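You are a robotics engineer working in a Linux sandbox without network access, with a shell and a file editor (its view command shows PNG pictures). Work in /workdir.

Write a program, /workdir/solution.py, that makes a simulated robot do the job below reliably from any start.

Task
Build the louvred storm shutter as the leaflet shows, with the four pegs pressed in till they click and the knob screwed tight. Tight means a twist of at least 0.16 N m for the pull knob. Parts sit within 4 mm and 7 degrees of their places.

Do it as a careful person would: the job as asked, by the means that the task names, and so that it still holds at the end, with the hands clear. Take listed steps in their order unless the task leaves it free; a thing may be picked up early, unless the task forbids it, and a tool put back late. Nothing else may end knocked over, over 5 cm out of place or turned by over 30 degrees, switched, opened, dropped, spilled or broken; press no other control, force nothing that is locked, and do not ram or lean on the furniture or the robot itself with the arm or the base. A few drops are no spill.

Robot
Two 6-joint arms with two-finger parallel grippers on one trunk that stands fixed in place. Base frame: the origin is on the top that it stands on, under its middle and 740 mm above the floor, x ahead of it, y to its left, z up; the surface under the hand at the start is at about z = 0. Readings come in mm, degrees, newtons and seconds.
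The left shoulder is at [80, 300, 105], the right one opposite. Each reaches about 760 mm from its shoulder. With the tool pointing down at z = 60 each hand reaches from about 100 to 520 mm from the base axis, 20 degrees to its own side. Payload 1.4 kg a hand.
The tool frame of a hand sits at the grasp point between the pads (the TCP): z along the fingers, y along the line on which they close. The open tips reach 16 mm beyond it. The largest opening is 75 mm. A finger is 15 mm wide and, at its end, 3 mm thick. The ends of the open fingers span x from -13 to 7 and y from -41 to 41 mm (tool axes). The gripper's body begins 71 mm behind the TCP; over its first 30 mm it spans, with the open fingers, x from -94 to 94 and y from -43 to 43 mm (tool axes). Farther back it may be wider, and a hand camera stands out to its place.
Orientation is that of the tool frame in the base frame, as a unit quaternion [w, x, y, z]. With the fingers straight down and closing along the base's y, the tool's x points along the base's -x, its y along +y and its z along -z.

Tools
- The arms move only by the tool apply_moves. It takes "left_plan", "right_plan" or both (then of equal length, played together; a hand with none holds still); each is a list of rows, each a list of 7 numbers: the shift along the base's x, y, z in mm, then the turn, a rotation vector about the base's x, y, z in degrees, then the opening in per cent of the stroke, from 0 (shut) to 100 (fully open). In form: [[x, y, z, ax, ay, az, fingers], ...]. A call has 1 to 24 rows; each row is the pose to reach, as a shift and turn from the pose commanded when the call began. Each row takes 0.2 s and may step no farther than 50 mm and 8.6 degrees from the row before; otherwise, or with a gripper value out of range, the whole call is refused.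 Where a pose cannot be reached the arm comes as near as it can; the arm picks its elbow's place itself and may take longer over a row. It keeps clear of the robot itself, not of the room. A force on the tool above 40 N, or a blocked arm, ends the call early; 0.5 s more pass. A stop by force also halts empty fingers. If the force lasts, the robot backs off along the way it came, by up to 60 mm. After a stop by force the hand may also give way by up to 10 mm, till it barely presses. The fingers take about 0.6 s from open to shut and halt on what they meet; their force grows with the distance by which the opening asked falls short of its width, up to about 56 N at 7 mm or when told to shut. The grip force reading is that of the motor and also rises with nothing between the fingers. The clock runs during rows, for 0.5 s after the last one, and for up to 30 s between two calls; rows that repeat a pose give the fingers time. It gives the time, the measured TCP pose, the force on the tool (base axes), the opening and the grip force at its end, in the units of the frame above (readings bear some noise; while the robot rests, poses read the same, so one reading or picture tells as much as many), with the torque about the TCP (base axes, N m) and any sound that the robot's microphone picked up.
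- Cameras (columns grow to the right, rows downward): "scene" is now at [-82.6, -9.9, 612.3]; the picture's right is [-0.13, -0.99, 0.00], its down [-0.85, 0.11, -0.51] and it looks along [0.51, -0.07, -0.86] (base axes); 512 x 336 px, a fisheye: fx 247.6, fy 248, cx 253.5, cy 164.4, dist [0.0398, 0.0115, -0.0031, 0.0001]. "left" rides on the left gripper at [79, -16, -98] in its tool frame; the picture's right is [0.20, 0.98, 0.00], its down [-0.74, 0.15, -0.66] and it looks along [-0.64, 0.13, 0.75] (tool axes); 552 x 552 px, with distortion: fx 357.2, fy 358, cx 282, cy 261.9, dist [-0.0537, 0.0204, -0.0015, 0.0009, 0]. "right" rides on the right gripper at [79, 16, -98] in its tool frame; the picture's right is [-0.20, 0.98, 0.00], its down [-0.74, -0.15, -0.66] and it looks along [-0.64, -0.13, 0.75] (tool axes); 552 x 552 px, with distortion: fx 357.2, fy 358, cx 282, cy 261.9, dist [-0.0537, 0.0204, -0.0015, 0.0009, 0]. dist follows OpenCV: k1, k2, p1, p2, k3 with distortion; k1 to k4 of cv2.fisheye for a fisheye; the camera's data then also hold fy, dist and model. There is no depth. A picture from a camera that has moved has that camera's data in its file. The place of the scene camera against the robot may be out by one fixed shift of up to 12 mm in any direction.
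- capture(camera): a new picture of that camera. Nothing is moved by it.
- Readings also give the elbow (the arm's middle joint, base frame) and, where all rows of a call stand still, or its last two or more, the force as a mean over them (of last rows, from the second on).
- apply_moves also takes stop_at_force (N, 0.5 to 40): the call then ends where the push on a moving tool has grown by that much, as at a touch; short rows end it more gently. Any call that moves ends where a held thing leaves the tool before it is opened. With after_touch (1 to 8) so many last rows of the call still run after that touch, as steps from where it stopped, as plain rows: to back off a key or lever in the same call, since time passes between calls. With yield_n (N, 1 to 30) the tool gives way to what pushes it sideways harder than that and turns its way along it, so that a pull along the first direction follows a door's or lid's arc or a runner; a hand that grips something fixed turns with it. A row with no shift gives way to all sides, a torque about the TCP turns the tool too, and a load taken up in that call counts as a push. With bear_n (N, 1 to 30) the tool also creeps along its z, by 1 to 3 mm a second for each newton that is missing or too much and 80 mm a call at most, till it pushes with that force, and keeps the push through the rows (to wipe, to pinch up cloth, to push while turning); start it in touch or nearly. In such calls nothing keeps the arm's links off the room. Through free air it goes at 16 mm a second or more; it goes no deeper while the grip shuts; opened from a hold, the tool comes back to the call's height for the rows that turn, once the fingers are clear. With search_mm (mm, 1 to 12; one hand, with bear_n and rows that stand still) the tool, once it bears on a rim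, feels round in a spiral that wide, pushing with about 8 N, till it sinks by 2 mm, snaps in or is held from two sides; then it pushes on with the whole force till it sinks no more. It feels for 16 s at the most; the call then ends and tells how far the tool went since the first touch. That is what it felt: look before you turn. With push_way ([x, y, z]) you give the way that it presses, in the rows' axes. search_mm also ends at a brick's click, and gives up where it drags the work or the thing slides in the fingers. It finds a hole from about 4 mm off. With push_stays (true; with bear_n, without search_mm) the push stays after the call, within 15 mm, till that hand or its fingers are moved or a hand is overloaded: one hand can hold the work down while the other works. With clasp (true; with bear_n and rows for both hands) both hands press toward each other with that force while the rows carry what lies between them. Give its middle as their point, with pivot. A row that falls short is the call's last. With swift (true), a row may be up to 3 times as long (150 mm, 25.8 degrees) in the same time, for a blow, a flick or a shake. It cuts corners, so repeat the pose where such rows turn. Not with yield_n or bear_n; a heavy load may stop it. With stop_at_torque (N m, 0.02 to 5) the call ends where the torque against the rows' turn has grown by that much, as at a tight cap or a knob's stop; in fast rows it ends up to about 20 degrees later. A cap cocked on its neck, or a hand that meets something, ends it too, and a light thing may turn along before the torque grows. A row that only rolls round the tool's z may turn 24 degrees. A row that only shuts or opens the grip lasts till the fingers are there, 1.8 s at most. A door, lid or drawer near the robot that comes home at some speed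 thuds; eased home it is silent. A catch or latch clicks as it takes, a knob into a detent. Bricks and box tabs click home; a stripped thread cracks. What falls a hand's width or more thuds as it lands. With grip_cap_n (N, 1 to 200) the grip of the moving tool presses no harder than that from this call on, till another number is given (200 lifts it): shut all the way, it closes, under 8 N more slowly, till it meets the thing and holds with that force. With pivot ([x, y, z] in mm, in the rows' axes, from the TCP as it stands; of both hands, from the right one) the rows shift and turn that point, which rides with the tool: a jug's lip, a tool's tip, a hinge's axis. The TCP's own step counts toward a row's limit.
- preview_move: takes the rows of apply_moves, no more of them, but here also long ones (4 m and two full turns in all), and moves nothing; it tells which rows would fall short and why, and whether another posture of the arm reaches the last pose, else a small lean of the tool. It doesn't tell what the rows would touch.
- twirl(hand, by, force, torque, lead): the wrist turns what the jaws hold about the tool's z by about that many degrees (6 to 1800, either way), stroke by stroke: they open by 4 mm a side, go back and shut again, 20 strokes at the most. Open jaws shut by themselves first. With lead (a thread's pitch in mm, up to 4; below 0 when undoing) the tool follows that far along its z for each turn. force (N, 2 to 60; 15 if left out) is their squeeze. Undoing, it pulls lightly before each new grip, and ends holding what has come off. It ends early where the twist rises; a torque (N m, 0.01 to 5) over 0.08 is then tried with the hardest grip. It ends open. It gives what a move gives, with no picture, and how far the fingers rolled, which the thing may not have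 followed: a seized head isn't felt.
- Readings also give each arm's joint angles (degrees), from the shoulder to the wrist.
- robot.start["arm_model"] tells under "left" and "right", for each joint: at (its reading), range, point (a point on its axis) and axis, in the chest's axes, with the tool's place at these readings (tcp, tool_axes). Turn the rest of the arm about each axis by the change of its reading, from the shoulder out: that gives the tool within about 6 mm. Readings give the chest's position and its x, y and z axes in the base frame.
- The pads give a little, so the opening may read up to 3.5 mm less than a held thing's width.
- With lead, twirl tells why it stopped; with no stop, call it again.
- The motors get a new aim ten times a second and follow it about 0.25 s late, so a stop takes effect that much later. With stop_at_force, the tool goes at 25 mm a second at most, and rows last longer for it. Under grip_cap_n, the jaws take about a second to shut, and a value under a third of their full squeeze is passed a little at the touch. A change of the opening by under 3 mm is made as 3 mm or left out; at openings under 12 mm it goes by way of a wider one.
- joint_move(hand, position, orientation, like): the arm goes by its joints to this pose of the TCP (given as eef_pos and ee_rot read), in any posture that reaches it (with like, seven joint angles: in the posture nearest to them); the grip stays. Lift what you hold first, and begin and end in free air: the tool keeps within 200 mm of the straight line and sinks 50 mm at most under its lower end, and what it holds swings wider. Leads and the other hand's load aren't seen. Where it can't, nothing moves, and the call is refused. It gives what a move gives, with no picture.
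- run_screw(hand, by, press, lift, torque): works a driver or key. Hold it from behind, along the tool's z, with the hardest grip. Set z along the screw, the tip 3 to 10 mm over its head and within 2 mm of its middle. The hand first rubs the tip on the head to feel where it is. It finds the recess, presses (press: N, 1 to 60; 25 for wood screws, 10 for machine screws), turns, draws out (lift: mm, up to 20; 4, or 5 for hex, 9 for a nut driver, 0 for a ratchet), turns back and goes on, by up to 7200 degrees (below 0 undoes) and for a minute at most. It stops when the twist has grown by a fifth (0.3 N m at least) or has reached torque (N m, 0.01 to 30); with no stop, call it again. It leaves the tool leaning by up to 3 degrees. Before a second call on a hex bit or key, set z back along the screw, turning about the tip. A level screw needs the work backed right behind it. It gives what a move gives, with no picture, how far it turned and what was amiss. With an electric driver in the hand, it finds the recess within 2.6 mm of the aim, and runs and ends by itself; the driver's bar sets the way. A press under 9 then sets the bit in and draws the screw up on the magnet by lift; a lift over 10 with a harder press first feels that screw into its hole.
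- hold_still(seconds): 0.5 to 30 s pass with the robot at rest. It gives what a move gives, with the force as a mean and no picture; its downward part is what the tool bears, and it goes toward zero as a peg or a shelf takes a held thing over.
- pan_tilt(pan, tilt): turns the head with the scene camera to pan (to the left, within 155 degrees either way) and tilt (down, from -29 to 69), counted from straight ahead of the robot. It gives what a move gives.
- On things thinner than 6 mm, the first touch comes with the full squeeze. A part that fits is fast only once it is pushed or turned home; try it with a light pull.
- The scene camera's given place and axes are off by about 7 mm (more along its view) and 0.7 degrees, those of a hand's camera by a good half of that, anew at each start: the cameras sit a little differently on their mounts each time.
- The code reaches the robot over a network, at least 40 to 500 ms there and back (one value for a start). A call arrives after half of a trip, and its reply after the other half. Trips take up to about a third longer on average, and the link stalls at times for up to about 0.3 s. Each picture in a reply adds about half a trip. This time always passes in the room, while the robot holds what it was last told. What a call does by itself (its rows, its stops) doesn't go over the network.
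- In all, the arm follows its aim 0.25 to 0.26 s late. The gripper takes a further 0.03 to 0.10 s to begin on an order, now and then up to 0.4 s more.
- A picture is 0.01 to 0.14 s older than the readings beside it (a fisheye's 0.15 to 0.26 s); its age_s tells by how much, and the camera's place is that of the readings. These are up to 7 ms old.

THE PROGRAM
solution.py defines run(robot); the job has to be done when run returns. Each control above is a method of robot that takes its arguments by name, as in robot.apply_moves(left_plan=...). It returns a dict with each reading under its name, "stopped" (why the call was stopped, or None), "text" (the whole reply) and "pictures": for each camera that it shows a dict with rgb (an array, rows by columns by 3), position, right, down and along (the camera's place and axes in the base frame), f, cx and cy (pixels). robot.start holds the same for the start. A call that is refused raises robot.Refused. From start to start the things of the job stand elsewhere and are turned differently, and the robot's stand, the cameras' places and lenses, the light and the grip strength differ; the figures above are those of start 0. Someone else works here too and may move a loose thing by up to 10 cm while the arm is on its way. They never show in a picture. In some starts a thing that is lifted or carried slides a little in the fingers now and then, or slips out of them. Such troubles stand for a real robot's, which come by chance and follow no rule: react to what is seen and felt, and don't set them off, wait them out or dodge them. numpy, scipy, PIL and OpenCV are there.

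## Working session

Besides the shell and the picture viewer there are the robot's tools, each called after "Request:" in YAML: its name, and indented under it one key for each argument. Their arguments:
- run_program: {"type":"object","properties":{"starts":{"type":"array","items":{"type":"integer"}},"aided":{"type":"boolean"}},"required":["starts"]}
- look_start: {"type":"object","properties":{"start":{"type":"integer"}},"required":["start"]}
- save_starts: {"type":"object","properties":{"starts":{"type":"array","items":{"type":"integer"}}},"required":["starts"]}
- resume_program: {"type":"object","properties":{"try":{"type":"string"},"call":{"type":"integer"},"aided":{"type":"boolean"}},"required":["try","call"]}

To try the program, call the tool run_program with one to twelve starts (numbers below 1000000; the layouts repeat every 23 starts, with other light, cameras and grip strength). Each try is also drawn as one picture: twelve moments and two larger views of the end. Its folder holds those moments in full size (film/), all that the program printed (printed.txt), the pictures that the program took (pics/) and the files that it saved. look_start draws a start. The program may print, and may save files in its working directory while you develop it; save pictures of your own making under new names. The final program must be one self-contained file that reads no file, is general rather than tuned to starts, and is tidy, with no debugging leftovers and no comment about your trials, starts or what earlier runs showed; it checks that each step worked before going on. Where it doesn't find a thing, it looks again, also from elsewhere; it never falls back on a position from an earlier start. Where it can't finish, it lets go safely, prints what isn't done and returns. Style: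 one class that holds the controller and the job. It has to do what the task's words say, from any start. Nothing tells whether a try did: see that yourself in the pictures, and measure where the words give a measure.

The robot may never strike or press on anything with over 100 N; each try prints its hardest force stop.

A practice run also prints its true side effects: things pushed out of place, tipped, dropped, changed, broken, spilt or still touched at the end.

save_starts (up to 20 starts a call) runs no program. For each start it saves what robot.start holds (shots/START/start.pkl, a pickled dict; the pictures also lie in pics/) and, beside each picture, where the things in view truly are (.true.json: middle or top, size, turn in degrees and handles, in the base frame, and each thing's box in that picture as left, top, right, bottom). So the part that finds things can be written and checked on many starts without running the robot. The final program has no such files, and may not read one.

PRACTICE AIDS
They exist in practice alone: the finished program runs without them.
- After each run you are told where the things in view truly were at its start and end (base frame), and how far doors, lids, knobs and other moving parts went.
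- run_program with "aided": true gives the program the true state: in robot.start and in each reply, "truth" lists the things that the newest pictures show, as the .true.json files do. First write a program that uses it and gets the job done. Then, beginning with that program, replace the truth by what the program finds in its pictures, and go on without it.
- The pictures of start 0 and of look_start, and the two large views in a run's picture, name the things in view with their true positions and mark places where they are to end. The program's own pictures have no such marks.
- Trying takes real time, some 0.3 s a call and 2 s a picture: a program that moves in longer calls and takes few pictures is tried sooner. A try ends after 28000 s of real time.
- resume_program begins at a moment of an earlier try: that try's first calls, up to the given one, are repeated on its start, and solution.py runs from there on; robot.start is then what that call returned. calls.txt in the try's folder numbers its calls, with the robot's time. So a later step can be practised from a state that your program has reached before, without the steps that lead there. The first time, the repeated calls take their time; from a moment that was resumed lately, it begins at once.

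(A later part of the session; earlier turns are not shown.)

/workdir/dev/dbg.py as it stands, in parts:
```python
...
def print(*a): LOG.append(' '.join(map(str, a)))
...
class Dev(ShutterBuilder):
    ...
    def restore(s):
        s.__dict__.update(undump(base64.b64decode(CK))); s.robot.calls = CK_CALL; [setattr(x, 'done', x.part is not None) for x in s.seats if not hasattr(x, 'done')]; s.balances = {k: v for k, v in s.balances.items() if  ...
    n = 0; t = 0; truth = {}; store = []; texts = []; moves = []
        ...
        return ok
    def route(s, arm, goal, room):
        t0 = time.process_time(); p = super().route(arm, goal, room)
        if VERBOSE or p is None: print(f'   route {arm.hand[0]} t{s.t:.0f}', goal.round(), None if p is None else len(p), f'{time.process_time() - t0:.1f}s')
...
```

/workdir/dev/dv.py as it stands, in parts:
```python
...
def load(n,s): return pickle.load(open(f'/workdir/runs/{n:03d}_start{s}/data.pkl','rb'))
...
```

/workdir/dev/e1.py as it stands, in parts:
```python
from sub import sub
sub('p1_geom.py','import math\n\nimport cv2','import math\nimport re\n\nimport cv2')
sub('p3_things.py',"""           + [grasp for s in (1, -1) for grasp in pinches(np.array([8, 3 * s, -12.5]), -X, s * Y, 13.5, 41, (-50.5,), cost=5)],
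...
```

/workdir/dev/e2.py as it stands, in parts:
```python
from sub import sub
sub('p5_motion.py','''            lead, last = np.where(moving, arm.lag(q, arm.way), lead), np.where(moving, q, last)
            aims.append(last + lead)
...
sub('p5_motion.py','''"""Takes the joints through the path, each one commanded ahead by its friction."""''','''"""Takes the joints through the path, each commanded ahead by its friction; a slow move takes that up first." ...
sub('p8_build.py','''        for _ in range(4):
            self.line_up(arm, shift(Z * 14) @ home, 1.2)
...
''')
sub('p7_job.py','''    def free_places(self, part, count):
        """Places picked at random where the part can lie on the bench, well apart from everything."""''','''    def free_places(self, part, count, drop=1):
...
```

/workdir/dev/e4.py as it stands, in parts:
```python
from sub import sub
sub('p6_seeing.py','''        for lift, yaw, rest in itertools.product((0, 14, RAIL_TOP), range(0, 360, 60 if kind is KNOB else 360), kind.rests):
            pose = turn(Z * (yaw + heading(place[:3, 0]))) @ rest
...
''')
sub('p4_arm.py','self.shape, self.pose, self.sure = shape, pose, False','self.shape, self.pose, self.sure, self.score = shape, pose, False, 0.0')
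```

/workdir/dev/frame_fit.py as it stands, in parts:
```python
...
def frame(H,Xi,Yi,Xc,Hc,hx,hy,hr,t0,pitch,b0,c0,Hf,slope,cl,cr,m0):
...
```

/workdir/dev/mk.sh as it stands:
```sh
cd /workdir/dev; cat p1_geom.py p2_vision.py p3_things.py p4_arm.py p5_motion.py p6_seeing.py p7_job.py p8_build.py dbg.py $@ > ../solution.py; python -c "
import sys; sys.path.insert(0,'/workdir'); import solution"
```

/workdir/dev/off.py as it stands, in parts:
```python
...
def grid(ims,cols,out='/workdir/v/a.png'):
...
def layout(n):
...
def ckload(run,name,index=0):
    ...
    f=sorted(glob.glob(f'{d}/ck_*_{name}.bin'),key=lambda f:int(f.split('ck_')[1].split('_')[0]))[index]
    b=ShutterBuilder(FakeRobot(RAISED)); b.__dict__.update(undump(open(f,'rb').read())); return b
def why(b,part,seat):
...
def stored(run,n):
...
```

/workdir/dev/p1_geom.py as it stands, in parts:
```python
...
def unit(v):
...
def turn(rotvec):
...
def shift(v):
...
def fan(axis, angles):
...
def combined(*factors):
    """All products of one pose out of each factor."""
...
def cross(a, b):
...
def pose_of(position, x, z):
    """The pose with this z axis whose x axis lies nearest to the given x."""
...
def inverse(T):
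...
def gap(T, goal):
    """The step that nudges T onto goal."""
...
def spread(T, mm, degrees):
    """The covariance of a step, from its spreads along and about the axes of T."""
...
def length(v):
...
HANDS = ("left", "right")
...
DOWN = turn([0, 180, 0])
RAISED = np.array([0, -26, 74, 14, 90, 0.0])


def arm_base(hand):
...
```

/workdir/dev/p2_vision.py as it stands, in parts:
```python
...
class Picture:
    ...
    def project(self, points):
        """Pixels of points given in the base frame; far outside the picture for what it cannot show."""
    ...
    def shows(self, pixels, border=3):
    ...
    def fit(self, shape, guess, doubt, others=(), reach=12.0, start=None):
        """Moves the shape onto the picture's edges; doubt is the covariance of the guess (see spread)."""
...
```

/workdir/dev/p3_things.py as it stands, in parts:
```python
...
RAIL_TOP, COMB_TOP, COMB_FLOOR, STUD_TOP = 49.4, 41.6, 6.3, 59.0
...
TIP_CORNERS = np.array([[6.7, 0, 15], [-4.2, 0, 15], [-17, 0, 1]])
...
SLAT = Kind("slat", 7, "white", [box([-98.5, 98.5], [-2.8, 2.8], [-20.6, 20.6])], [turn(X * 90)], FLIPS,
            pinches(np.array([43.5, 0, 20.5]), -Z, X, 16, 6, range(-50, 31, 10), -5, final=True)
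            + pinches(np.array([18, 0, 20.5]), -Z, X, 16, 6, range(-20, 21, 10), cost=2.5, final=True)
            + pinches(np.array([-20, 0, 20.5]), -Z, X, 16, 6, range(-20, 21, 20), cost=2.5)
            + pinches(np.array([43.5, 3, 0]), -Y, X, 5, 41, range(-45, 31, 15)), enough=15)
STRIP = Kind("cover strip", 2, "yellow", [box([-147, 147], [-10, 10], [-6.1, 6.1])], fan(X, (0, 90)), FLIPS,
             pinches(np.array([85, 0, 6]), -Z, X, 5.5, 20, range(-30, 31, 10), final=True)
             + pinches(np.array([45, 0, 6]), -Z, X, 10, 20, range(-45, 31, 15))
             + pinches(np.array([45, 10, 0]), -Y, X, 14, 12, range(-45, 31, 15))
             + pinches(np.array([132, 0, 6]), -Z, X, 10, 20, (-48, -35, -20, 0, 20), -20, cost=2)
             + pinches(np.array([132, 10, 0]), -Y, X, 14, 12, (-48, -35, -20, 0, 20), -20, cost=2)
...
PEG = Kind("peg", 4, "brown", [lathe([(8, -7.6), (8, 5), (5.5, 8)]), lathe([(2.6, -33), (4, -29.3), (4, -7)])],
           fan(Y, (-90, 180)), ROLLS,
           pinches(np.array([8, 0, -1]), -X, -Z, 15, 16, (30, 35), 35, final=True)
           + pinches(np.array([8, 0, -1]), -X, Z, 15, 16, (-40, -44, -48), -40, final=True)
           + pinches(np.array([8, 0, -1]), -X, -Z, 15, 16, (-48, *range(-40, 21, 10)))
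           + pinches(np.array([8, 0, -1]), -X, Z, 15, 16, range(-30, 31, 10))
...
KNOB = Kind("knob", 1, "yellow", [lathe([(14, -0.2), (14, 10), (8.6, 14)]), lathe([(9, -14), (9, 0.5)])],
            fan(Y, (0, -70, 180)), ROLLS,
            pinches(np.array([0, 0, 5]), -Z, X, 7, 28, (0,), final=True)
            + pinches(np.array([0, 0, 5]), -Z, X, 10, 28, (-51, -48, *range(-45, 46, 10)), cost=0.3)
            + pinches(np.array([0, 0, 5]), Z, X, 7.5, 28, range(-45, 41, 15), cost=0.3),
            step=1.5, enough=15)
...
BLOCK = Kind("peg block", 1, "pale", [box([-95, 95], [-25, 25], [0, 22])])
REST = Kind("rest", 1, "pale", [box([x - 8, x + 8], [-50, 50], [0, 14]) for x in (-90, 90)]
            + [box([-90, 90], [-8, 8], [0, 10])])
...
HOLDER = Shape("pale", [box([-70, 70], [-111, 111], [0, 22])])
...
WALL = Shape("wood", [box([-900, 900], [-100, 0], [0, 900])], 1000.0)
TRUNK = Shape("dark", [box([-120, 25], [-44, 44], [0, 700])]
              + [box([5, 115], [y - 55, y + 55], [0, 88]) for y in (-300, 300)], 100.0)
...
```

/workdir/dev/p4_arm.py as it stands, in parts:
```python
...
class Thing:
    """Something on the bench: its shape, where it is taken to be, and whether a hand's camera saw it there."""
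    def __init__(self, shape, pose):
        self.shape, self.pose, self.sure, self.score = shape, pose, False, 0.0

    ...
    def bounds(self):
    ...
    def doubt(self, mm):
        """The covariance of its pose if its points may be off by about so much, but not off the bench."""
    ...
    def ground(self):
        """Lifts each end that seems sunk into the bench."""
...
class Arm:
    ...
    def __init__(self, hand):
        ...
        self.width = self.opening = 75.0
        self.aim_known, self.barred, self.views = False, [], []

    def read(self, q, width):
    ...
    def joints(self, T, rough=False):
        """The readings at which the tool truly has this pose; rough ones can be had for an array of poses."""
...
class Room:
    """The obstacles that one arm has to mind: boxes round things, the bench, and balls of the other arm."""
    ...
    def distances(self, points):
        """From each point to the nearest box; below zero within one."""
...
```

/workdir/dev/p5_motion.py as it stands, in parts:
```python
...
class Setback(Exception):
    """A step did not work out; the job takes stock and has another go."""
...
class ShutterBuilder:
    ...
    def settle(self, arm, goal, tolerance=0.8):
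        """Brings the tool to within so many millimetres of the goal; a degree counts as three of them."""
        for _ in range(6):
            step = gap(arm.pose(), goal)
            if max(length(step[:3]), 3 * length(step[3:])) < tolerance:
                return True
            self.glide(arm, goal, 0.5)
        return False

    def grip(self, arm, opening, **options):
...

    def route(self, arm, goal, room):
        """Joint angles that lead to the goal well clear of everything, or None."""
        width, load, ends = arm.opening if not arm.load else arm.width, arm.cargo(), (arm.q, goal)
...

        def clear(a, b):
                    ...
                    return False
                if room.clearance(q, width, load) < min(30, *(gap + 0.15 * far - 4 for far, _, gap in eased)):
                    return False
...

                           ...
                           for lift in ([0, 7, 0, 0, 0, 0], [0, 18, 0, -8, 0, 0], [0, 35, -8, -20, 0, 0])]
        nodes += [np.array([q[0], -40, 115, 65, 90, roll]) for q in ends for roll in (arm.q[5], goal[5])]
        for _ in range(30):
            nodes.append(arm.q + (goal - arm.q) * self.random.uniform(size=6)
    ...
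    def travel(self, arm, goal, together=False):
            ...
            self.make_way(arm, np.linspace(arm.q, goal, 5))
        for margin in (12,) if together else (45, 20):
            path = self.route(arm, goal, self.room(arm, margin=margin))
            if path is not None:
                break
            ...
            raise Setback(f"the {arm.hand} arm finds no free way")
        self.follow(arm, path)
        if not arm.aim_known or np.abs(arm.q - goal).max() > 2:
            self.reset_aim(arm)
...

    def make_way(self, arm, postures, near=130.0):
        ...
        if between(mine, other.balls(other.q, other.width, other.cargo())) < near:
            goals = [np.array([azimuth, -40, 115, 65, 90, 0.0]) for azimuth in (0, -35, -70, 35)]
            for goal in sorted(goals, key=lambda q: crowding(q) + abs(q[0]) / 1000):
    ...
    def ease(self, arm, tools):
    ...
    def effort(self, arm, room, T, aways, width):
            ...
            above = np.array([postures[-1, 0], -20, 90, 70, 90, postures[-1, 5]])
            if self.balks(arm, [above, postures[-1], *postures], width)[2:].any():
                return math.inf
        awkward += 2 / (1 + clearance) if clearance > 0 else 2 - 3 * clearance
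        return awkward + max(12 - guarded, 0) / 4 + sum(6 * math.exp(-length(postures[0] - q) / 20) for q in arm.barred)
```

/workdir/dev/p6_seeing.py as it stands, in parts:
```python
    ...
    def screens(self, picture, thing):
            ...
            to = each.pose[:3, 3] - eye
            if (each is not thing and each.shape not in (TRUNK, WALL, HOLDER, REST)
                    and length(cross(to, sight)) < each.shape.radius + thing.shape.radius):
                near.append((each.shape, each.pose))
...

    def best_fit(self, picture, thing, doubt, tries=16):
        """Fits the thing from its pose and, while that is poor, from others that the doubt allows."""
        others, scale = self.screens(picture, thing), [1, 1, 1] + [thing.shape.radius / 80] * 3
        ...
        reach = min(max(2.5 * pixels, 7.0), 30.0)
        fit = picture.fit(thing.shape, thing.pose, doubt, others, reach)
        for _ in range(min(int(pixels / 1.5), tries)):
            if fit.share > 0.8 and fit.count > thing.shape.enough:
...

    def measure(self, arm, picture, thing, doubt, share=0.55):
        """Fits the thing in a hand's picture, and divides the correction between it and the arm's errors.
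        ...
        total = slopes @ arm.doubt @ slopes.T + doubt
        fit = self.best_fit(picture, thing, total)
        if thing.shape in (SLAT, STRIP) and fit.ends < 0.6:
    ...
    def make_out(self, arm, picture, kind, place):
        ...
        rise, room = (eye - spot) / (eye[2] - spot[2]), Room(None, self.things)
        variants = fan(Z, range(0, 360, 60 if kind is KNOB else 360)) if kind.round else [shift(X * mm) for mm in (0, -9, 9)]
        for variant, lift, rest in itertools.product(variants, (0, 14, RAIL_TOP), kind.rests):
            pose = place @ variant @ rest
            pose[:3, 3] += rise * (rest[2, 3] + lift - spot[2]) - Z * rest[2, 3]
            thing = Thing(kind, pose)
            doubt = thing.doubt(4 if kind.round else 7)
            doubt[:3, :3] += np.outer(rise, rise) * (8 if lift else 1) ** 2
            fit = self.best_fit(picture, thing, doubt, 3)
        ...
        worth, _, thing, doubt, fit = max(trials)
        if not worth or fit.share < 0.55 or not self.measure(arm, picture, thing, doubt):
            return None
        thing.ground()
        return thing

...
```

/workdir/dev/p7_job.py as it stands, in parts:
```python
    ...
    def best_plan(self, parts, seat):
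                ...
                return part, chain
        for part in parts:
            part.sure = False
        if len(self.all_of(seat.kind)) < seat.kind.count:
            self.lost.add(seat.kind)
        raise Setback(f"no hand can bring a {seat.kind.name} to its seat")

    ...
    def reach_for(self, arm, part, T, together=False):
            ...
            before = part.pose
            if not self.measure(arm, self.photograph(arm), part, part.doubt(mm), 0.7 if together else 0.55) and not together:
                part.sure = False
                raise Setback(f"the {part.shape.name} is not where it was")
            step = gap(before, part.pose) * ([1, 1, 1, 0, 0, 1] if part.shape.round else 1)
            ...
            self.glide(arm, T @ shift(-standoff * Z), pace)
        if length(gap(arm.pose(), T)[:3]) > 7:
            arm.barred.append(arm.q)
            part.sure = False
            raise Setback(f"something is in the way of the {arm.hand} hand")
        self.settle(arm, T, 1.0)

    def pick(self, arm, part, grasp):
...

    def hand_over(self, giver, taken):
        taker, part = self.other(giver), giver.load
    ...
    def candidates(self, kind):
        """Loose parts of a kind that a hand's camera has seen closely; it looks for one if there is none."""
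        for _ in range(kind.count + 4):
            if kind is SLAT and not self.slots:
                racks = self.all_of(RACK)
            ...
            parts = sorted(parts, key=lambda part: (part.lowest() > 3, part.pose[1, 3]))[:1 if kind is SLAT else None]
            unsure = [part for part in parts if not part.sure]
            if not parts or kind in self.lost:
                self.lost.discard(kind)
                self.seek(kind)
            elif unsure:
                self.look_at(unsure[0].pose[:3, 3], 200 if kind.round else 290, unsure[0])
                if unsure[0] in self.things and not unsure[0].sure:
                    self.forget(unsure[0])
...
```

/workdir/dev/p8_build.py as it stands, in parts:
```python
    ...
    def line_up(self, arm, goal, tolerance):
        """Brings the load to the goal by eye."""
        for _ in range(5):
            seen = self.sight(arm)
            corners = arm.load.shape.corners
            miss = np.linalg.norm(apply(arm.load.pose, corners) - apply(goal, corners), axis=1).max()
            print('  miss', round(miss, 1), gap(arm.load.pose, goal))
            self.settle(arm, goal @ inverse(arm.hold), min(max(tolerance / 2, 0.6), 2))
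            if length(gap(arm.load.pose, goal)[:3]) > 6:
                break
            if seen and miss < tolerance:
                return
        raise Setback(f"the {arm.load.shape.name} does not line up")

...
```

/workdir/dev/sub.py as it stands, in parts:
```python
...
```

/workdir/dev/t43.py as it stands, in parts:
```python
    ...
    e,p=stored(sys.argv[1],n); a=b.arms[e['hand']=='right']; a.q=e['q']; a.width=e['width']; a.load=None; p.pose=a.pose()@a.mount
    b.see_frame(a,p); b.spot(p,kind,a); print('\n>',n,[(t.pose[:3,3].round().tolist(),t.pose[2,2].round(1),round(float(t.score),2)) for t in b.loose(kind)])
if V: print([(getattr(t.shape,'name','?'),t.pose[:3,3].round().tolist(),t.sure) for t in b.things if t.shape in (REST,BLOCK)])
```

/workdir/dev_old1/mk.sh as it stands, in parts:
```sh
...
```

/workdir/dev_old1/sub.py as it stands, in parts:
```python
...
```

```bash
cd /workdir/dev; python - <<'E'
from sub import sub
sub('p5_motion.py','''    def route(self, arm, goal, room):
        """Joint angles that lead to the goal well clear of everything, or None."""''','''    def route(self, arm, goal, room, berth=30):
        """Joint angles that lead to the goal, so many millimetres clear of everything on the way; or None."""''')
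sub('p5_motion.py','< min(30, *(gap + 0.15','< min(berth, *(gap + 0.15')
sub('p5_motion.py','''        nodes += [np.array([q[0], -40, 115, 65, 90, roll]) for q in ends for roll in (arm.q[5], goal[5])]
        for _ in range(30):''','''        nodes += [np.array([q[0], *fold, 90, roll]) for q in ends for fold in FOLDS for roll in (arm.q[5], goal[5])]
        nodes += arm.trail[-6:]
        for _ in range(900 // berth):''')
sub('p5_motion.py','''        for margin in (12,) if together else (45, 20):
            path = self.route(arm, goal, self.room(arm, margin=margin))
''','''        for margin, berth in ((12, 30), (12, 15)) if together else ((45, 30), (20, 30), (20, 15)):
            path = self.route(arm, goal, self.room(arm, margin=margin), berth)
''')
sub('p5_motion.py','''        self.follow(arm, path)
        if not arm.aim_known''','''        arm.trail += [arm.q, *path[:-1]]
        self.follow(arm, path)
        if not arm.aim_known''')
sub('p5_motion.py','goals = [np.array([azimuth, -40, 115, 65, 90, 0.0]) for','goals = [np.array([azimuth, *FOLDS[0], 90, 0.0]) for')
sub('p1_geom.py','RAISED = np.array([0, -26, 74, 14, 90, 0.0])','RAISED = np.array([0, -26, 74, 14, 90, 0.0])\nFOLDS = (-40, 115, 65), (-45, 108, 78)')
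sub('p4_arm.py','self.aim_known, self.barred, self.views = False, [], []','self.aim_known, self.barred, self.views, self.trail = False, [], [], []')
sub('dbg.py','''    def route(s, arm, goal, room):
        t0 = time.process_time(); p = super().route(arm, goal, room)''','''    def route(s, arm, goal, room, *a):
        t0 = time.process_time(); p = super().route(arm, goal, room, *a)''')
sub('dbg.py',"s.robot.calls = CK_CALL;","s.robot.calls = CK_CALL; [x.__dict__.setdefault('trail', []) for x in s.arms];")
sub('off.py',"open(f,'rb').read())); return b","open(f,'rb').read())); [x.__dict__.setdefault('trail', []) for x in b.arms]; return b")
E
grep -n "None" /workdir/runs/036_start55/log.txt | grep route; python - <<'E'
from off import *
b=ckload('036_start58','peg1',1); a=b.arms[1]; a.opening=59
goal=np.array([-6,18,106,20,55,-37.])
for berth in (30,30,15,15): t=time.time(); print(berth,b.route(a,goal,b.room(a,margin=20),berth),time.time()-t)
E
```

```text
972:   route r t2032 [106. -24. 134.  71.  85. -75.] None 2.1s
973:   route r t2032 [106. -24. 134.  71.  85. -75.] None 0.1s
1209:   route r t2207 [-16.  33.  79.  52.  64. -53.] None 2.4s
1210:   route r t2207 [-16.  33.  79.  52.  64. -53.] None 2.0s
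1212:   route r t2207 [-10.  16.  98.  43.  87. -11.] None 2.5s
30 [[130.3  -45.   108.    78.    90.   -45.  ]
 [ 58.05 -24.52  97.32  82.46  72.66 -56.94]
 [ -6.    18.   106.    20.    55.   -37.  ]] 1.0171561241149902
30 [[130.3 -45.  108.   78.   90.  -45. ]
 [ -6.  -40.  115.   65.   90.  -37. ]
 [ -6.   18.  106.   20.   55.  -37. ]] 1.4974918365478516
15 [[130.3  -40.   115.    65.    90.   -45.  ]
 [ 64.48 -30.19  92.03  80.49  97.41 -55.58]
 [ -6.    18.   106.    20.    55.   -37.  ]] 1.155731439590454
15 [[130.3  -40.   115.    65.    90.   -37.  ]
 [ 71.46 -33.12  99.61  70.9   73.1  -30.08]
 [ -6.    18.   106.    20.    55.   -37.  ]] 0.8177096843719482
```

```bash
cd /workdir/dev; python - <<'E'
from sub import sub
sub('p6_seeing.py','''        variants = fan(Z, range(0, 360, 60 if kind is KNOB else 360)) if kind.round else [shift(X * mm) for mm in (0, -9, 9)]
        for variant, lift, rest in itertools.product(variants, (0, 14, RAIL_TOP), kind.rests):
            pose = place @ variant @ rest
''','''        variants, perches = fan(Z, range(0, 360, 60 if kind is KNOB else 360)), [(0, 0), (14, 0), (RAIL_TOP, 0)]
        if not kind.round:
            variants = [shift(X * mm) for mm in (0, -10, 10, -22, 22)]
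            perches += [(lift, side * math.degrees(lift / kind.radius)) for lift in (6, RAIL_TOP / 2) for side in (1, -1)]
        for variant, (lift, tilt), rest in itertools.product(variants, perches, kind.rests):
            pose = place @ variant @ turn(Y * tilt) @ rest
''')
sub('p7_job.py','''            if not self.measure(arm, self.photograph(arm), part, part.doubt(mm), 0.7 if together else 0.55) and not together:
                part.sure = False
''','''            seen = self.measure(arm, self.photograph(arm), part, part.doubt(mm), 0.7 if together else 0.55)
            if not (seen or together or part.shape.round and not standoff):
                arm.barred.append(arm.joints(T))
                part.sure = False
''')
sub('p7_job.py','''        if length(gap(arm.pose(), T)[:3]) > 7:
            arm.barred.append(arm.q)
            part.sure = False
            raise Setback(f"something is in the way of the {arm.hand} hand")
        self.settle(arm, T, 1.0)
''','''        if length(gap(arm.pose(), T)[:3]) < 12:
            self.settle(arm, T, 1.0)
        if length(gap(arm.pose(), T)[:3]) > 5:
            arm.barred.append(arm.q)
            part.sure = False
            raise Setback(f"something is in the way of the {arm.hand} hand")
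''')
sub('p5_motion.py','''        for _ in range(6):
            step = gap(arm.pose(), goal)
            if max(length(step[:3]), 3 * length(step[3:])) < tolerance:
                return True
            self.glide(arm, goal, 0.5)
        return False
''','''        for count in range(10):
            step = gap(arm.pose(), goal)
            if max(length(step[:3]), 3 * length(step[3:])) < tolerance + 0.04 * count ** 2:
                return
            self.glide(arm, goal, 0.5)
''')
sub('p5_motion.py','''        """Brings the tool to within so many millimetres of the goal; a degree counts as three of them."""''',
'''        """Brings the tool to within so many millimetres of the goal, or as near as the joints' friction lets it."""''')
sub('p5_motion.py','''            if self.balks(arm, [above, postures[-1], *postures], width)[2:].any():
                return math.inf
''','''            inward = shift(12 * unit((arm_base(arm.hand) - T[:3, 3]) * [1, 1, 0])) @ tools[1::-1]
            balks = self.balks(arm, [above, postures[-1], *postures, *arm.joints(inward, rough=True)], width)
            if balks[2:-2].any():
                return math.inf
            awkward += 4 * balks[-2:].any()
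''')
sub('p8_build.py','''        for _ in range(5):
            seen = self.sight(arm)
''','''        seen = tolerance < 2
        for count in range(6):
            seen |= self.sight(arm)
''')
sub('p8_build.py','''            self.settle(arm, goal @ inverse(arm.hold), min(max(tolerance / 2, 0.6), 2))
            if length(gap(arm.load.pose, goal)[:3]) > 6:
                break
            if seen and miss < tolerance:
                return
''','''            self.settle(arm, goal @ inverse(arm.hold), min(max(tolerance / 2, 0.8), 2))
            if length(gap(arm.load.pose, goal)[:3]) > 10:
                break
            if seen and miss < tolerance + 0.4 * count:
                return
''')
sub('p8_build.py','''        """Brings the load to the goal by eye."""''','''        """Brings the load to the goal by eye; a fine approach follows a coarse one, which has to show the frame."""''')
E
python t43.py 036_start56 coverstrip2 1 strip 73,76,79; grep -n "strip" /workdir/runs/036_start47/log.txt | sed -n '/^2[5-9][0-9]:/p' | cut -c1-120 | head -40
```

```text
> 73 [([466.0, -93.0, 7.0], np.float64(1.0), 0.95)]

> 76 [([462.0, -116.0, 13.0], np.float64(1.0), 0.85)]

> 79 [([461.0, -122.0, 19.0], np.float64(1.0), 0.96)]
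251:  forget cover strip [ 342. -585.  126.]
252:cover strip 1 t826 call481
255:   #91 r cover strip ok n106 0.91/0.0 x9 d [ 0.5  2.3  5.9  2.2 -0.5  0.4] 0.5s
257:   #92 r cover strip ok n193 0.95/1.0 x1 d [0.1 0.3 1.7 2.  0.1 0.1] 0.1s
258:   #93 r cover strip ok n199 0.98/1.0 x1 d [ 0.1 -0.1  0.1  0.2 -0.1 -0.1] 0.1s
259:   #94 r cover strip* ok n171 0.97/0.9 x1 d [ 1.3 -0.1  0.9  0.  -0.1 -0.2] 0.1s
261:   #95 r cover strip* ok n167 0.95/1.0 x1 d [-0.1 -0.1 -0.3 -0.1 -0.1 -0. ] 0.1s
264:   #96 r cover strip* ok n168 0.95/1.0 x1 d [ 0.   0.1 -0.2 -0.1 -0.   0. ] 0.0s
271:   #97 r cover strip* ok n149 0.89/0.9 x1 d [0.1 0.2 0.2 0.1 0.  0. ] 0.1s
275:   #98 r cover strip ok n170 1.00/1.0 x1 d [-2.1  0.9 -0.1 -0.   0.2  0.5] 0.1s
277:cover strip 2 t885 call517
279:   #99 r cover strip ok n116 0.61/0.0 x14 d [ 0.5  1.3  3.5  3.5 -0.8 -0.1] 0.8s
280:   #100 r cover strip NO n138 0.51/0.0 x14 d [-3.2 -0.2  1.1  2.5 -0.7 -0.1] 1.1s
281:SETBACK the cover strip is not where it was
282:cover strip 2 t899 call527
283:  look_at [ 373. -612.   15.] cover strip
285:  forget cover strip [ 373. -612.   15.]
286:   #101 r cover strip ok n163 0.57/0.8 x7 d [-3.7  0.5 -3.3 -0.1  0.1  0.4] 0.7s
289:   #102 r cover strip ok n103 0.63/0.2 x14 d [ 0.2  1.4  1.  -0.2 -0.2 -0. ] 0.9s
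290:   #103 r cover strip NO n118 0.51/0.3 x14 d [11.7 -4.2  1.1  0.1 -0.2 -0.1] 1.1s
291:SETBACK the cover strip is not where it was
292:cover strip 2 t917 call540
293:  look_at [ 318. -602.    7.] cover strip
295:  forget cover strip [ 318. -602.    7.]
296:   #104 r cover strip ok n184 0.80/0.8 x6 d [-6.6  3.6  8.7 -0.4  1.2  0.5] 0.8s
298:   #105 r cover strip ok n159 0.78/0.5 x14 d [10.5 -3.4  0.9  0.7 -0.4 -0.4] 1.0s
299:   #106 r cover strip ok n159 0.78/0.4 x14 d [ 0.   0.   0.5  1.2 -0.4 -0. ] 1.1s
```

```bash
cd /workdir/dev; python - <<'E'
from off import *
R='036_start56'; b=ckload(R,'coverstrip2',1)
for k in b.loose(STRIP): b.things.remove(k)
ims=[]
for n in (73,76):
    e,p=stored(R,n); a=b.arms[1]; a.q=e['q']; a.width=e['width']; a.load=None; p.pose=a.pose()@a.mount; b.see_frame(a,p)
    A,B=np.array([485,-251.2,14.3-6]),np.array([443.6,19.8,22.5-6])
    for roll in (0,):
        T=pose_of((A+B)/2,B-A,Z); T=pose_of((A+B)/2,B-A,cross(B-A,T[:3,1])); th=Thing(STRIP,T)
        f=b.best_fit(p,th,th.doubt(5),3); print(n,f.share,f.ends,f.count,f.pose[:3,3],gap(T,f.pose))
    im=np.clip(p.rgb[...,::-1]*1.2,0,255).astype(np.uint8).copy()
    for x,g in zip(f.marks[0],f.marks[2]): cv2.circle(im,tuple(np.round(x).astype(int).tolist()),1,(0,255,0) if g else (0,0,255),-1)
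    ims.append(im[::-1,::-1][240:])
grid(ims,2)
E
```

```text
73 0.5584795321637427 0.5428571428571428 191 [ 463.98 -117.04    9.81] [-0.32 -1.34 -2.59  0.04  0.48 -0.22]
76 0.5709969788519638 0.5357142857142857 189 [ 463.82 -116.38   11.61] [-0.48 -0.68 -0.79 -0.19  1.14 -0.12]
```

View /workdir/v/a.png

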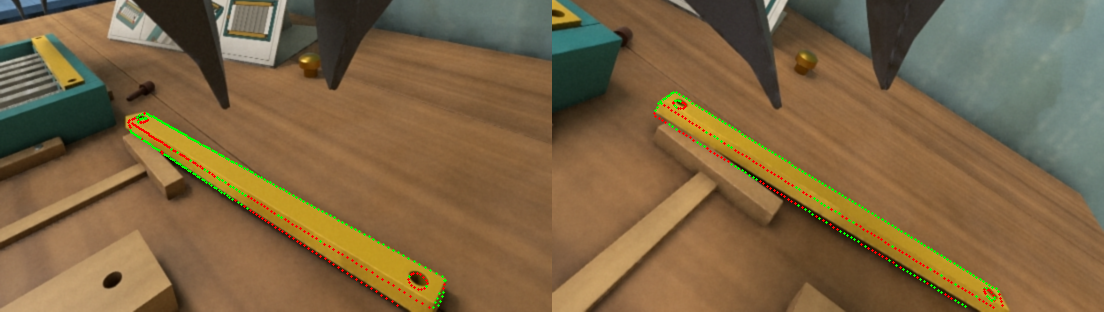

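```bash
cd /workdir/dev; python - <<'E'
from off import *
R='036_start56'; b=ckload(R,'coverstrip2',1)
for k in b.loose(STRIP): b.things.remove(k)
for n in (73,76,79):
    e,p=stored(R,n); a=b.arms[1]; a.q=e['q']; a.width=e['width']; a.load=None; p.pose=a.pose()@a.mount; b.see_frame(a,p)
    A,B=np.array([485,-251.2,14.3-6]),np.array([443.6,19.8,22.5-6])
    for roll in (-30,-15,0,15,30):
        T=pose_of((A+B)/2,B-A,Z); T=pose_of((A+B)/2,B-A,cross(B-A,T[:3,1]))@turn(X*roll); th=Thing(STRIP,T)
        f=b.best_fit(p,th,th.doubt(5)+spread(T,0,[8,0,0]),3); print(n,roll,round(f.share,2),round(f.ends,2),f.count,f.pose[:3,3],f.pose[2,:2])
E
```

```text
73 -30 0.78 0.55 218 [ 461.49 -118.3    13.74] [ 0.04 -0.43]
73 -15 0.71 0.48 237 [ 464.55 -117.      9.41] [ 0.04 -0.35]
73 0 0.99 1.0 340 [ 463.2  -116.91   11.53] [0.05 0.18]
73 15 0.99 0.97 339 [ 463.08 -116.99   11.7 ] [0.05 0.18]
73 30 0.86 0.97 295 [ 461.85 -117.95   13.82] [0.04 0.27]
76 -30 0.75 0.3 245 [ 464.3  -115.34   10.49] [ 0.03 -0.58]
76 -15 0.55 0.44 181 [ 463.89 -116.4    10.51] [ 0.03 -0.27]
76 0 0.59 0.89 195 [ 462.2  -117.07   13.28] [0.03 0.08]
76 15 0.83 1.0 277 [ 463.3  -116.83   13.5 ] [0.03 0.23]
76 30 0.79 1.0 266 [ 463.33 -116.86   13.55] [0.03 0.24]
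79 -30 0.61 0.41 214 [ 461.73 -117.67   13.03] [ 0.04 -0.54]
79 -15 0.72 0.34 185 [ 461.09 -122.14   23.23] [ 0.01 -0.22]
79 0 0.96 0.98 335 [ 461.4  -118.32   13.69] [0.04 0.2 ]
79 15 0.96 0.98 336 [ 461.4  -118.31   13.66] [0.04 0.2 ]
79 30 0.73 0.74 260 [ 461.63 -116.78   11.95] [0.04 0.37]
```

```bash
cd /workdir/dev; python - <<'E'
from sub import sub
sub('p6_seeing.py','''            doubt = thing.doubt(4 if kind.round else 7)
''','''            doubt = thing.doubt(4) if kind.round else thing.doubt(7) + spread(pose, 0, [10 * bool(tilt), 0, 0])
''')
E
time python t43.py 036_start56 coverstrip2 1 strip 73,76,79; python t43.py 036_start47 coverstrip2 1 strip 101,104;  python t43.py 036_start58 coverstrip1 1 strip $(grep -A4 "look_at.*strip" /workdir/runs/036_start58/log.txt | grep -o "#[0-9]* . cover" | tr -dc '0-9\n' | head -6 | paste -sd,); python ms.py 3 0.6 036_start47:91,99,100,101,104,105
```

```text
> 73 [([464.0, -117.0, 13.0], np.float64(1.0), 0.95)]

> 76 [([464.0, -115.0, 13.0], np.float64(1.0), 0.85)]

> 79 [([458.0, -90.0, 11.0], np.float64(1.0), 0.96)]

> 101 [([310.0, -598.0, 12.0], np.float64(1.0), 0.94)]

> 104 [([305.0, -594.0, 17.0], np.float64(1.0), 0.87)]

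> 79 [([352.0, -266.0, 34.0], np.float64(0.0), 0.94), ([345.0, -215.0, 19.0], np.float64(1.0), 0.71)]

> 80 [([346.0, -215.0, 20.0], np.float64(1.0), 0.9), ([338.0, -271.0, 9.0], np.float64(1.0), 0.83)]

> 82 [([348.0, -216.0, 22.0], np.float64(1.0), 0.97), ([346.0, -270.0, 21.0], np.float64(1.0), 0.96)]

> 84 [([347.0, -269.0, 22.0], np.float64(1.0), 0.96), ([346.0, -215.0, 21.0], np.float64(1.0), 0.84)]

> 87 [([345.0, -215.0, 19.0], np.float64(1.0), 0.86), ([353.0, -269.0, 20.0], np.float64(1.0), 0.82)]

> 101 [([345.0, -269.0, 19.0], np.float64(1.0), 0.96), ([464.0, -269.0, 21.0], np.float64(1.0), 0.48)]
real	1m6.864s
user	1m7.381s
sys	0m0.356s
```

View /workdir/v/a.png

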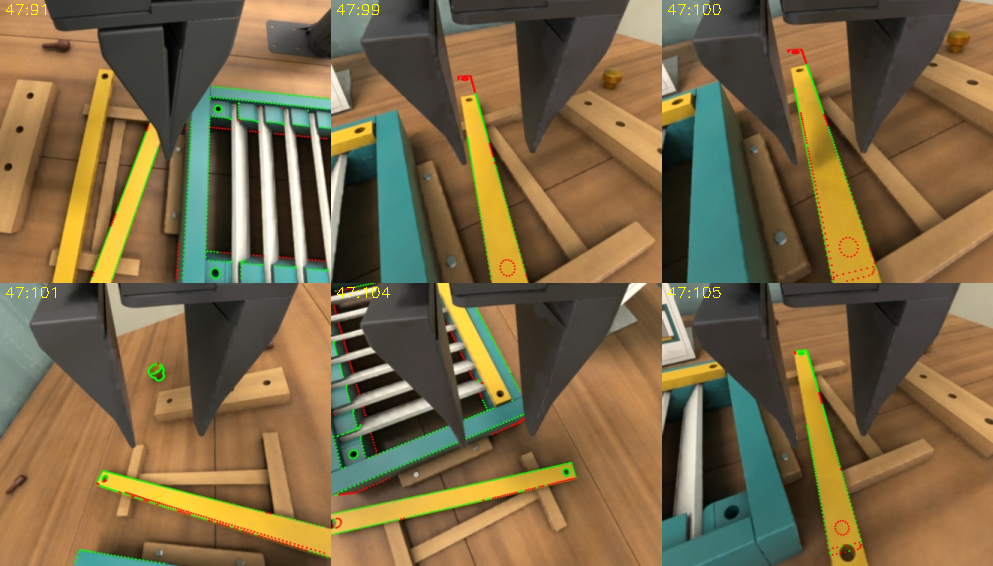

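```bash
cd /workdir/dev; python - <<'E'
from sub import sub
sub('p6_seeing.py','''    def best_fit(self, picture, thing, doubt, tries=16):
        """Fits the thing from its pose and,''','''    def best_fit(self, picture, thing, doubt, tries=16, start=None):
        """Fits the thing from its pose or a start and,''')
sub('p6_seeing.py','''        fit = picture.fit(thing.shape, thing.pose, doubt, others, reach)
''','''        fit = picture.fit(thing.shape, thing.pose, doubt, others, reach if start is None else 6, start)
''')
sub('p6_seeing.py','def measure(self, arm, picture, thing, doubt, share=0.55):','def measure(self, arm, picture, thing, doubt, share=0.55, start=None):')
sub('p6_seeing.py','fit = self.best_fit(picture, thing, total)','fit = self.best_fit(picture, thing, total, start=start)')
sub('p6_seeing.py','''        if not worth or fit.share < 0.55 or not self.measure(arm, picture, thing, doubt):
            return None
        thing.ground()
''','''        fit = worth and fit.share > 0.55 and self.measure(arm, picture, thing, doubt, start=fit.pose)
        if not fit:
            return None
        thing.ground()
        whole = picture.shows(picture.project(thing.bounds())).all()
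        thing.shaky = not kind.round and not (whole and fit.share > 0.75 and fit.ends > 0.6)
''')
sub('p4_arm.py','self.shape, self.pose, self.sure, self.score = shape, pose, False, 0.0','self.shape, self.pose, self.score = shape, pose, 0.0\n        self.sure = self.shaky = False')
sub('p7_job.py','''        for _ in range(kind.count + 4):
            if kind is SLAT''','''        for look in range(kind.count + 7):
            if kind is SLAT''')
sub('p7_job.py','''            unsure = [part for part in parts if not part.sure]
''','''            unsure = [part for part in parts if not part.sure or part.shaky and look < 4]
''')
sub('p7_job.py','''            elif unsure:
                self.look_at(''','''            elif unsure:
                unsure[0].sure = unsure[0].shaky = False
                self.look_at(''')
sub('dbg.py',"s.robot.calls = CK_CALL;","s.robot.calls = CK_CALL; [x.__dict__.setdefault('shaky', False) for x in s.things];")
sub('off.py',"; return b\ndef why","; [x.__dict__.setdefault('shaky', False) for x in b.things]; return b\ndef why")
sub('t43.py',"round(float(t.score),2))","round(float(t.score),2),t.shaky)")
sub('t43.py',"t.pose[2,2].round(1)","round(float(t.pose[2,2]),2)")
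E
(python t43.py 036_start56 coverstrip2 1 strip 73,76,79; python t43.py 036_start47 coverstrip2 1 strip 101,104) > /tmp/a.txt &  python t43.py 036_start58 coverstrip1 1 strip 79,80,82,84,87; wait; cat /tmp/a.txt
```

```text
> 79 [([352.0, -266.0, 34.0], 0.01, 0.94, False), ([345.0, -215.0, 19.0], 1.0, 0.71, True)]

> 80 [([346.0, -215.0, 20.0], 1.0, 0.9, False), ([337.0, -271.0, 9.0], 1.0, 0.83, True)]

> 82 [([348.0, -216.0, 22.0], 1.0, 0.97, False), ([346.0, -270.0, 21.0], 1.0, 0.96, False)]

> 84 [([347.0, -269.0, 22.0], 1.0, 0.96, False), ([346.0, -215.0, 21.0], 1.0, 0.84, False)]

> 87 [([346.0, -215.0, 19.0], 1.0, 0.86, False), ([353.0, -269.0, 19.0], 1.0, 0.82, True)]

> 73 [([464.0, -117.0, 13.0], 0.98, 0.95, False)]

> 76 [([464.0, -115.0, 12.0], 0.98, 0.85, False)]

> 79 [([458.0, -92.0, 12.0], 0.98, 0.96, True)]

> 101 [([308.0, -598.0, 13.0], 1.0, 0.94, True)]

> 104 [([305.0, -594.0, 16.0], 1.0, 0.87, True)]
```

```bash
cd /workdir/dev; python t43.py 036_start58 coverstrip1 1 strip 79 v | tr '|' '\n' | awk '{print}' | head -75 | sort -r | head -8; python ms.py 3 0.6 036_start58:79,80
```

```text
0.00/0.0 n0 [323.  34.  -0.] 
 0.93/0.9 n106 [ 351. -265.   34.] 
 0.92/0.9 n106 [ 351. -265.   34.] 
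 0.88/0.2 n97 [ 360. -264.   15.] 
 0.83/0.2 n97 [ 359. -264.   10.] 
 0.82/0.2 n94 [ 359. -264.   16.] 
 0.81/0.8 n219 [ 345. -215.   20.] 
 0.80/0.6 n222 [ 345. -214.   19.] 
```

View /workdir/v/a.png

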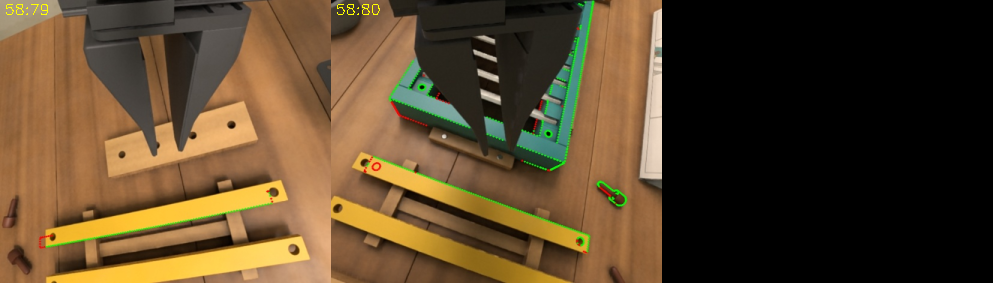

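```bash
cd /workdir/dev; python - <<'E'
from sub import sub
sub('p6_seeing.py','''each.shape not in (TRUNK, WALL, HOLDER, REST)
''','''each.shape not in (TRUNK, WALL, HOLDER, REST) and (each.sure or each.shape is not BLOCK)
''')
sub('p7_job.py','''        for part in parts:
            part.sure = False
        if len''','''        for part in parts:
            part.sure = False
        if seat.kind.round and parts[0] in self.loose(seat.kind):
            self.nudge(parts[self.random.integers(len(parts))])
        if len''')
sub('p7_job.py','''    def hand_over(self''','''    def nudge(self, part):
        """Pushes a small part that no hand can take a little way, with shut fingertips, to where there is more room."""
        spot, options = part.pose[:3, 3] * [1, 1, 0], []
        tips = combined(fan(Z, range(0, 360, 30)), fan(Y, (0, -15, -30, -45)), DOWN, fan(Z, range(0, 360, 45)), shift(-15 * Z))
        tips[:, 2, 3] = 2 - (tips[:, 2, :3] @ TIP_CORNERS.T).min(1)
        for arm, way in itertools.product(self.arms, fan(Z, range(0, 360, 30))[:, :3, 0]):
            behind = 12 + np.argmax(Room(None, [part]).distances(spot + 6 * Z - np.outer(range(12, 70), way)) > 11)
            space = self.room(arm, [part]).distances(spot + 10 * Z + np.outer([30, 60, 90], way)).min()
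            tools = shift(spot - behind * way) @ tips
            costs = (self.ease(arm, tools) - 2 * np.abs(tools[:, :3, 1] @ way) + 150 / max(space, 1)
                     + abs(length(spot + 60 * way - arm_base(arm.hand)) - 380) / 30)
            options += [(costs[n], arm, tools[n], (behind + 45) * way) for n in np.argsort(costs)[:12] if costs[n] < 30]
        for _, arm, T, push in sorted(options, key=lambda option: option[0]):
            if (self.effort(arm, self.room(arm), T, [50 * Z], 0) < 8
                    and self.effort(arm, self.room(arm, [part]), shift(push) @ T, [50 * Z, -push / 2], 0) < 8):
                arm.opening = 30
                self.travel(arm, arm.joints(shift(50 * Z) @ T))
                self.measure(arm, self.photograph(arm), part, part.doubt(3))
                arm.opening, T = 0, shift(part.pose[:3, 3] * [1, 1, 0] - spot) @ T
                for goal in (shift(25 * Z) @ T, T, shift(push) @ T, shift(push + 50 * Z) @ T):
                    self.glide(arm, goal, 0.15, free=False)
                part.pose = shift(45 * unit(push)) @ part.pose
                self.lose(part)
                return

    def hand_over(self''')
E
cat > t46.py <<'E'
from off import *
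def trial(b,part):
    log=[]
    b.travel=lambda arm,q,*a: log.append((arm.hand,q.round()))
    b.photograph=lambda arm:None; b.measure=lambda *a:None; b.glide=lambda arm,g,*a,**k: log.append(g[:3,3].round())
    t=time.time(); p=part.pose[:3,3].round(); b.nudge(part); print(p,log,round(time.time()-t,1))
b=ckload('036_start59','peg4',0); trial(b,b.loose(PEG)[0])
for n,kind in ((1,PEG),(6,KNOB),(10,KNOB),(13,PEG),(9,PEG),(0,PEG)):
    b=layout(n); r=lambda p:min(length(p.pose[:3,3]-arm_base(h)) for h in HANDS)
    trial(b,max(b.loose(kind),key=lambda p:abs(r(p)-400)))
E
python t46.py
```

```text
[ 619. -473.    8.] [('right', array([-22.,  49.,  59.,  30.,  73.,  27.])), array([ 626., -463.,   41.]), array([ 626., -463.,   16.]), array([ 570., -495.,   16.]), array([ 570., -495.,   66.])] 0.1
[ 683. -623.    8.] [] 0.1
[ 642. -637.   14.] [('right', array([-38.,  58.,  48.,  29.,  85.,  85.])), array([ 619., -656.,   38.]), array([ 619., -656.,   13.]), array([ 655., -593.,   13.]), array([ 655., -593.,   63.])] 0.2
[655.  -6.  14.] [('right', array([ 33.,  58.,  49.,  28.,  92., -88.])), array([646.,  16.,  38.]), array([646.,  16.,  13.]), array([646., -56.,  13.]), array([646., -56.,  63.])] 0.1
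[  69. -421.    8.] [] 0.4
[  14. -140.    8.] [] 1.1
[  17. -169.    8.] [] 1.6
```

```bash
cd /workdir/dev; sed -i 's/np.argsort(costs)\[:12\] if costs\[n\] < 30/np.argsort(costs)[:60] if costs[n] < 40/; s/\[50 \* Z\], 0) < 8/[50 * Z], 0) < 15/; s/-push \/ 2\], 0) < 8/-push \/ 2], 0) < 15/' p7_job.py; python t46.py; sh mk.sh; cat x11.py
```

```text
[ 619. -473.    8.] [('right', array([-22.,  49.,  59.,  30.,  73.,  27.])), array([ 626., -463.,   41.]), array([ 626., -463.,   16.]), array([ 570., -495.,   16.]), array([ 570., -495.,   66.])] 0.1
[ 683. -623.    8.] [] 0.2
[ 642. -637.   14.] [('right', array([-38.,  58.,  48.,  29.,  85.,  85.])), array([ 619., -656.,   38.]), array([ 619., -656.,   13.]), array([ 655., -593.,   13.]), array([ 655., -593.,   63.])] 0.3
[655.  -6.  14.] [('right', array([ 33.,  58.,  49.,  28.,  92., -88.])), array([646.,  16.,  38.]), array([646.,  16.,  13.]), array([646., -56.,  13.]), array([646., -56.,  63.])] 0.1
[  69. -421.    8.] [('right', array([-71., -12., 131.,  73., 100.,  50.])), array([ 106., -423.,   41.]), array([ 106., -423.,   16.]), array([  27., -423.,   16.]), array([  27., -423.,   66.])] 1.4
[  14. -140.    8.] [('left', array([87., 39., 68., 66., 77., 73.])), array([   6., -157.,   42.]), array([   6., -157.,   17.]), array([ 39., -99.,  17.]), array([ 39., -99.,  67.])] 0.4
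[  17. -169.    8.] [('left', array([ 82.,  32.,  81.,  46.,  49., -60.])), array([  46., -175.,   42.]), array([  46., -175.,   17.]), array([ -13., -141.,   17.]), array([ -13., -141.,   67.])] 0.3
class Dev(Dev):
    def build(s):
        if not CK: s.prepare()
        for seat in s.seats[7:]:
            if seat.name == 'peg 1' and not s.all_of(REST): s.survey()
            if not seat.done: s.persist(s.fill, seat, tries=2)
```

```bash
cd /workdir/dev; python - <<'E'
from sub import sub
sub('p7_job.py','''            costs = (self.ease(arm, tools) - 2 * np.abs(tools[:, :3, 1] @ way) + 150 / max(space, 1)
                     + abs(length(spot + 60 * way - arm_base(arm.hand)) - 380) / 30)
            options += [(costs[n], arm, tools[n], (behind + 45) * way) for n in np.argsort(costs)[:60] if costs[n] < 40]
''','''            gain = way @ unit(np.clip(spot, [330, -450, 0], [331, 450, 0]) - spot + 0.1)
            costs = self.ease(arm, tools) - 2 * np.abs(tools[:, :3, 1] @ way) + 150 / max(space, 1) - 4 * gain
            options += [(costs[n], arm, tools[n], (behind + 45) * way) for n in np.argsort(costs)[:60]
                        if costs[n] < 20 and gain > -0.2]
''')
E
python t46.py; sh mk.sh
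```

```text
[ 619. -473.    8.] [('right', array([-22.,  49.,  59.,  30.,  73.,  27.])), array([ 626., -463.,   41.]), array([ 626., -463.,   16.]), array([ 570., -495.,   16.]), array([ 570., -495.,   66.])] 0.1
[ 683. -623.    8.] [] 0.1
[ 642. -637.   14.] [('right', array([-38.,  58.,  48.,  29.,  85.,  85.])), array([ 619., -656.,   38.]), array([ 619., -656.,   13.]), array([ 655., -593.,   13.]), array([ 655., -593.,   63.])] 0.2
[655.  -6.  14.] [('right', array([19., 62., 41., 33., 82., 82.])), array([667., -24.,  38.]), array([667., -24.,  13.]), array([607.,  11.,  13.]), array([607.,  11.,  63.])] 0.2
[  69. -421.    8.] [] 1.6
[  14. -140.    8.] [('left', array([ 84.,  26.,  94.,  38.,  50., -13.])), array([   4., -124.,   41.]), array([   4., -124.,   16.]), array([  62., -157.,   16.]), array([  62., -157.,   66.])] 0.2
[  17. -169.    8.] [('right', array([104., -21., 135.,  66.,  90.,  44.])), array([  -3., -169.,   42.]), array([  -3., -169.,   17.]), array([  62., -169.,   17.]), array([  62., -169.,   67.])] 0.4
```

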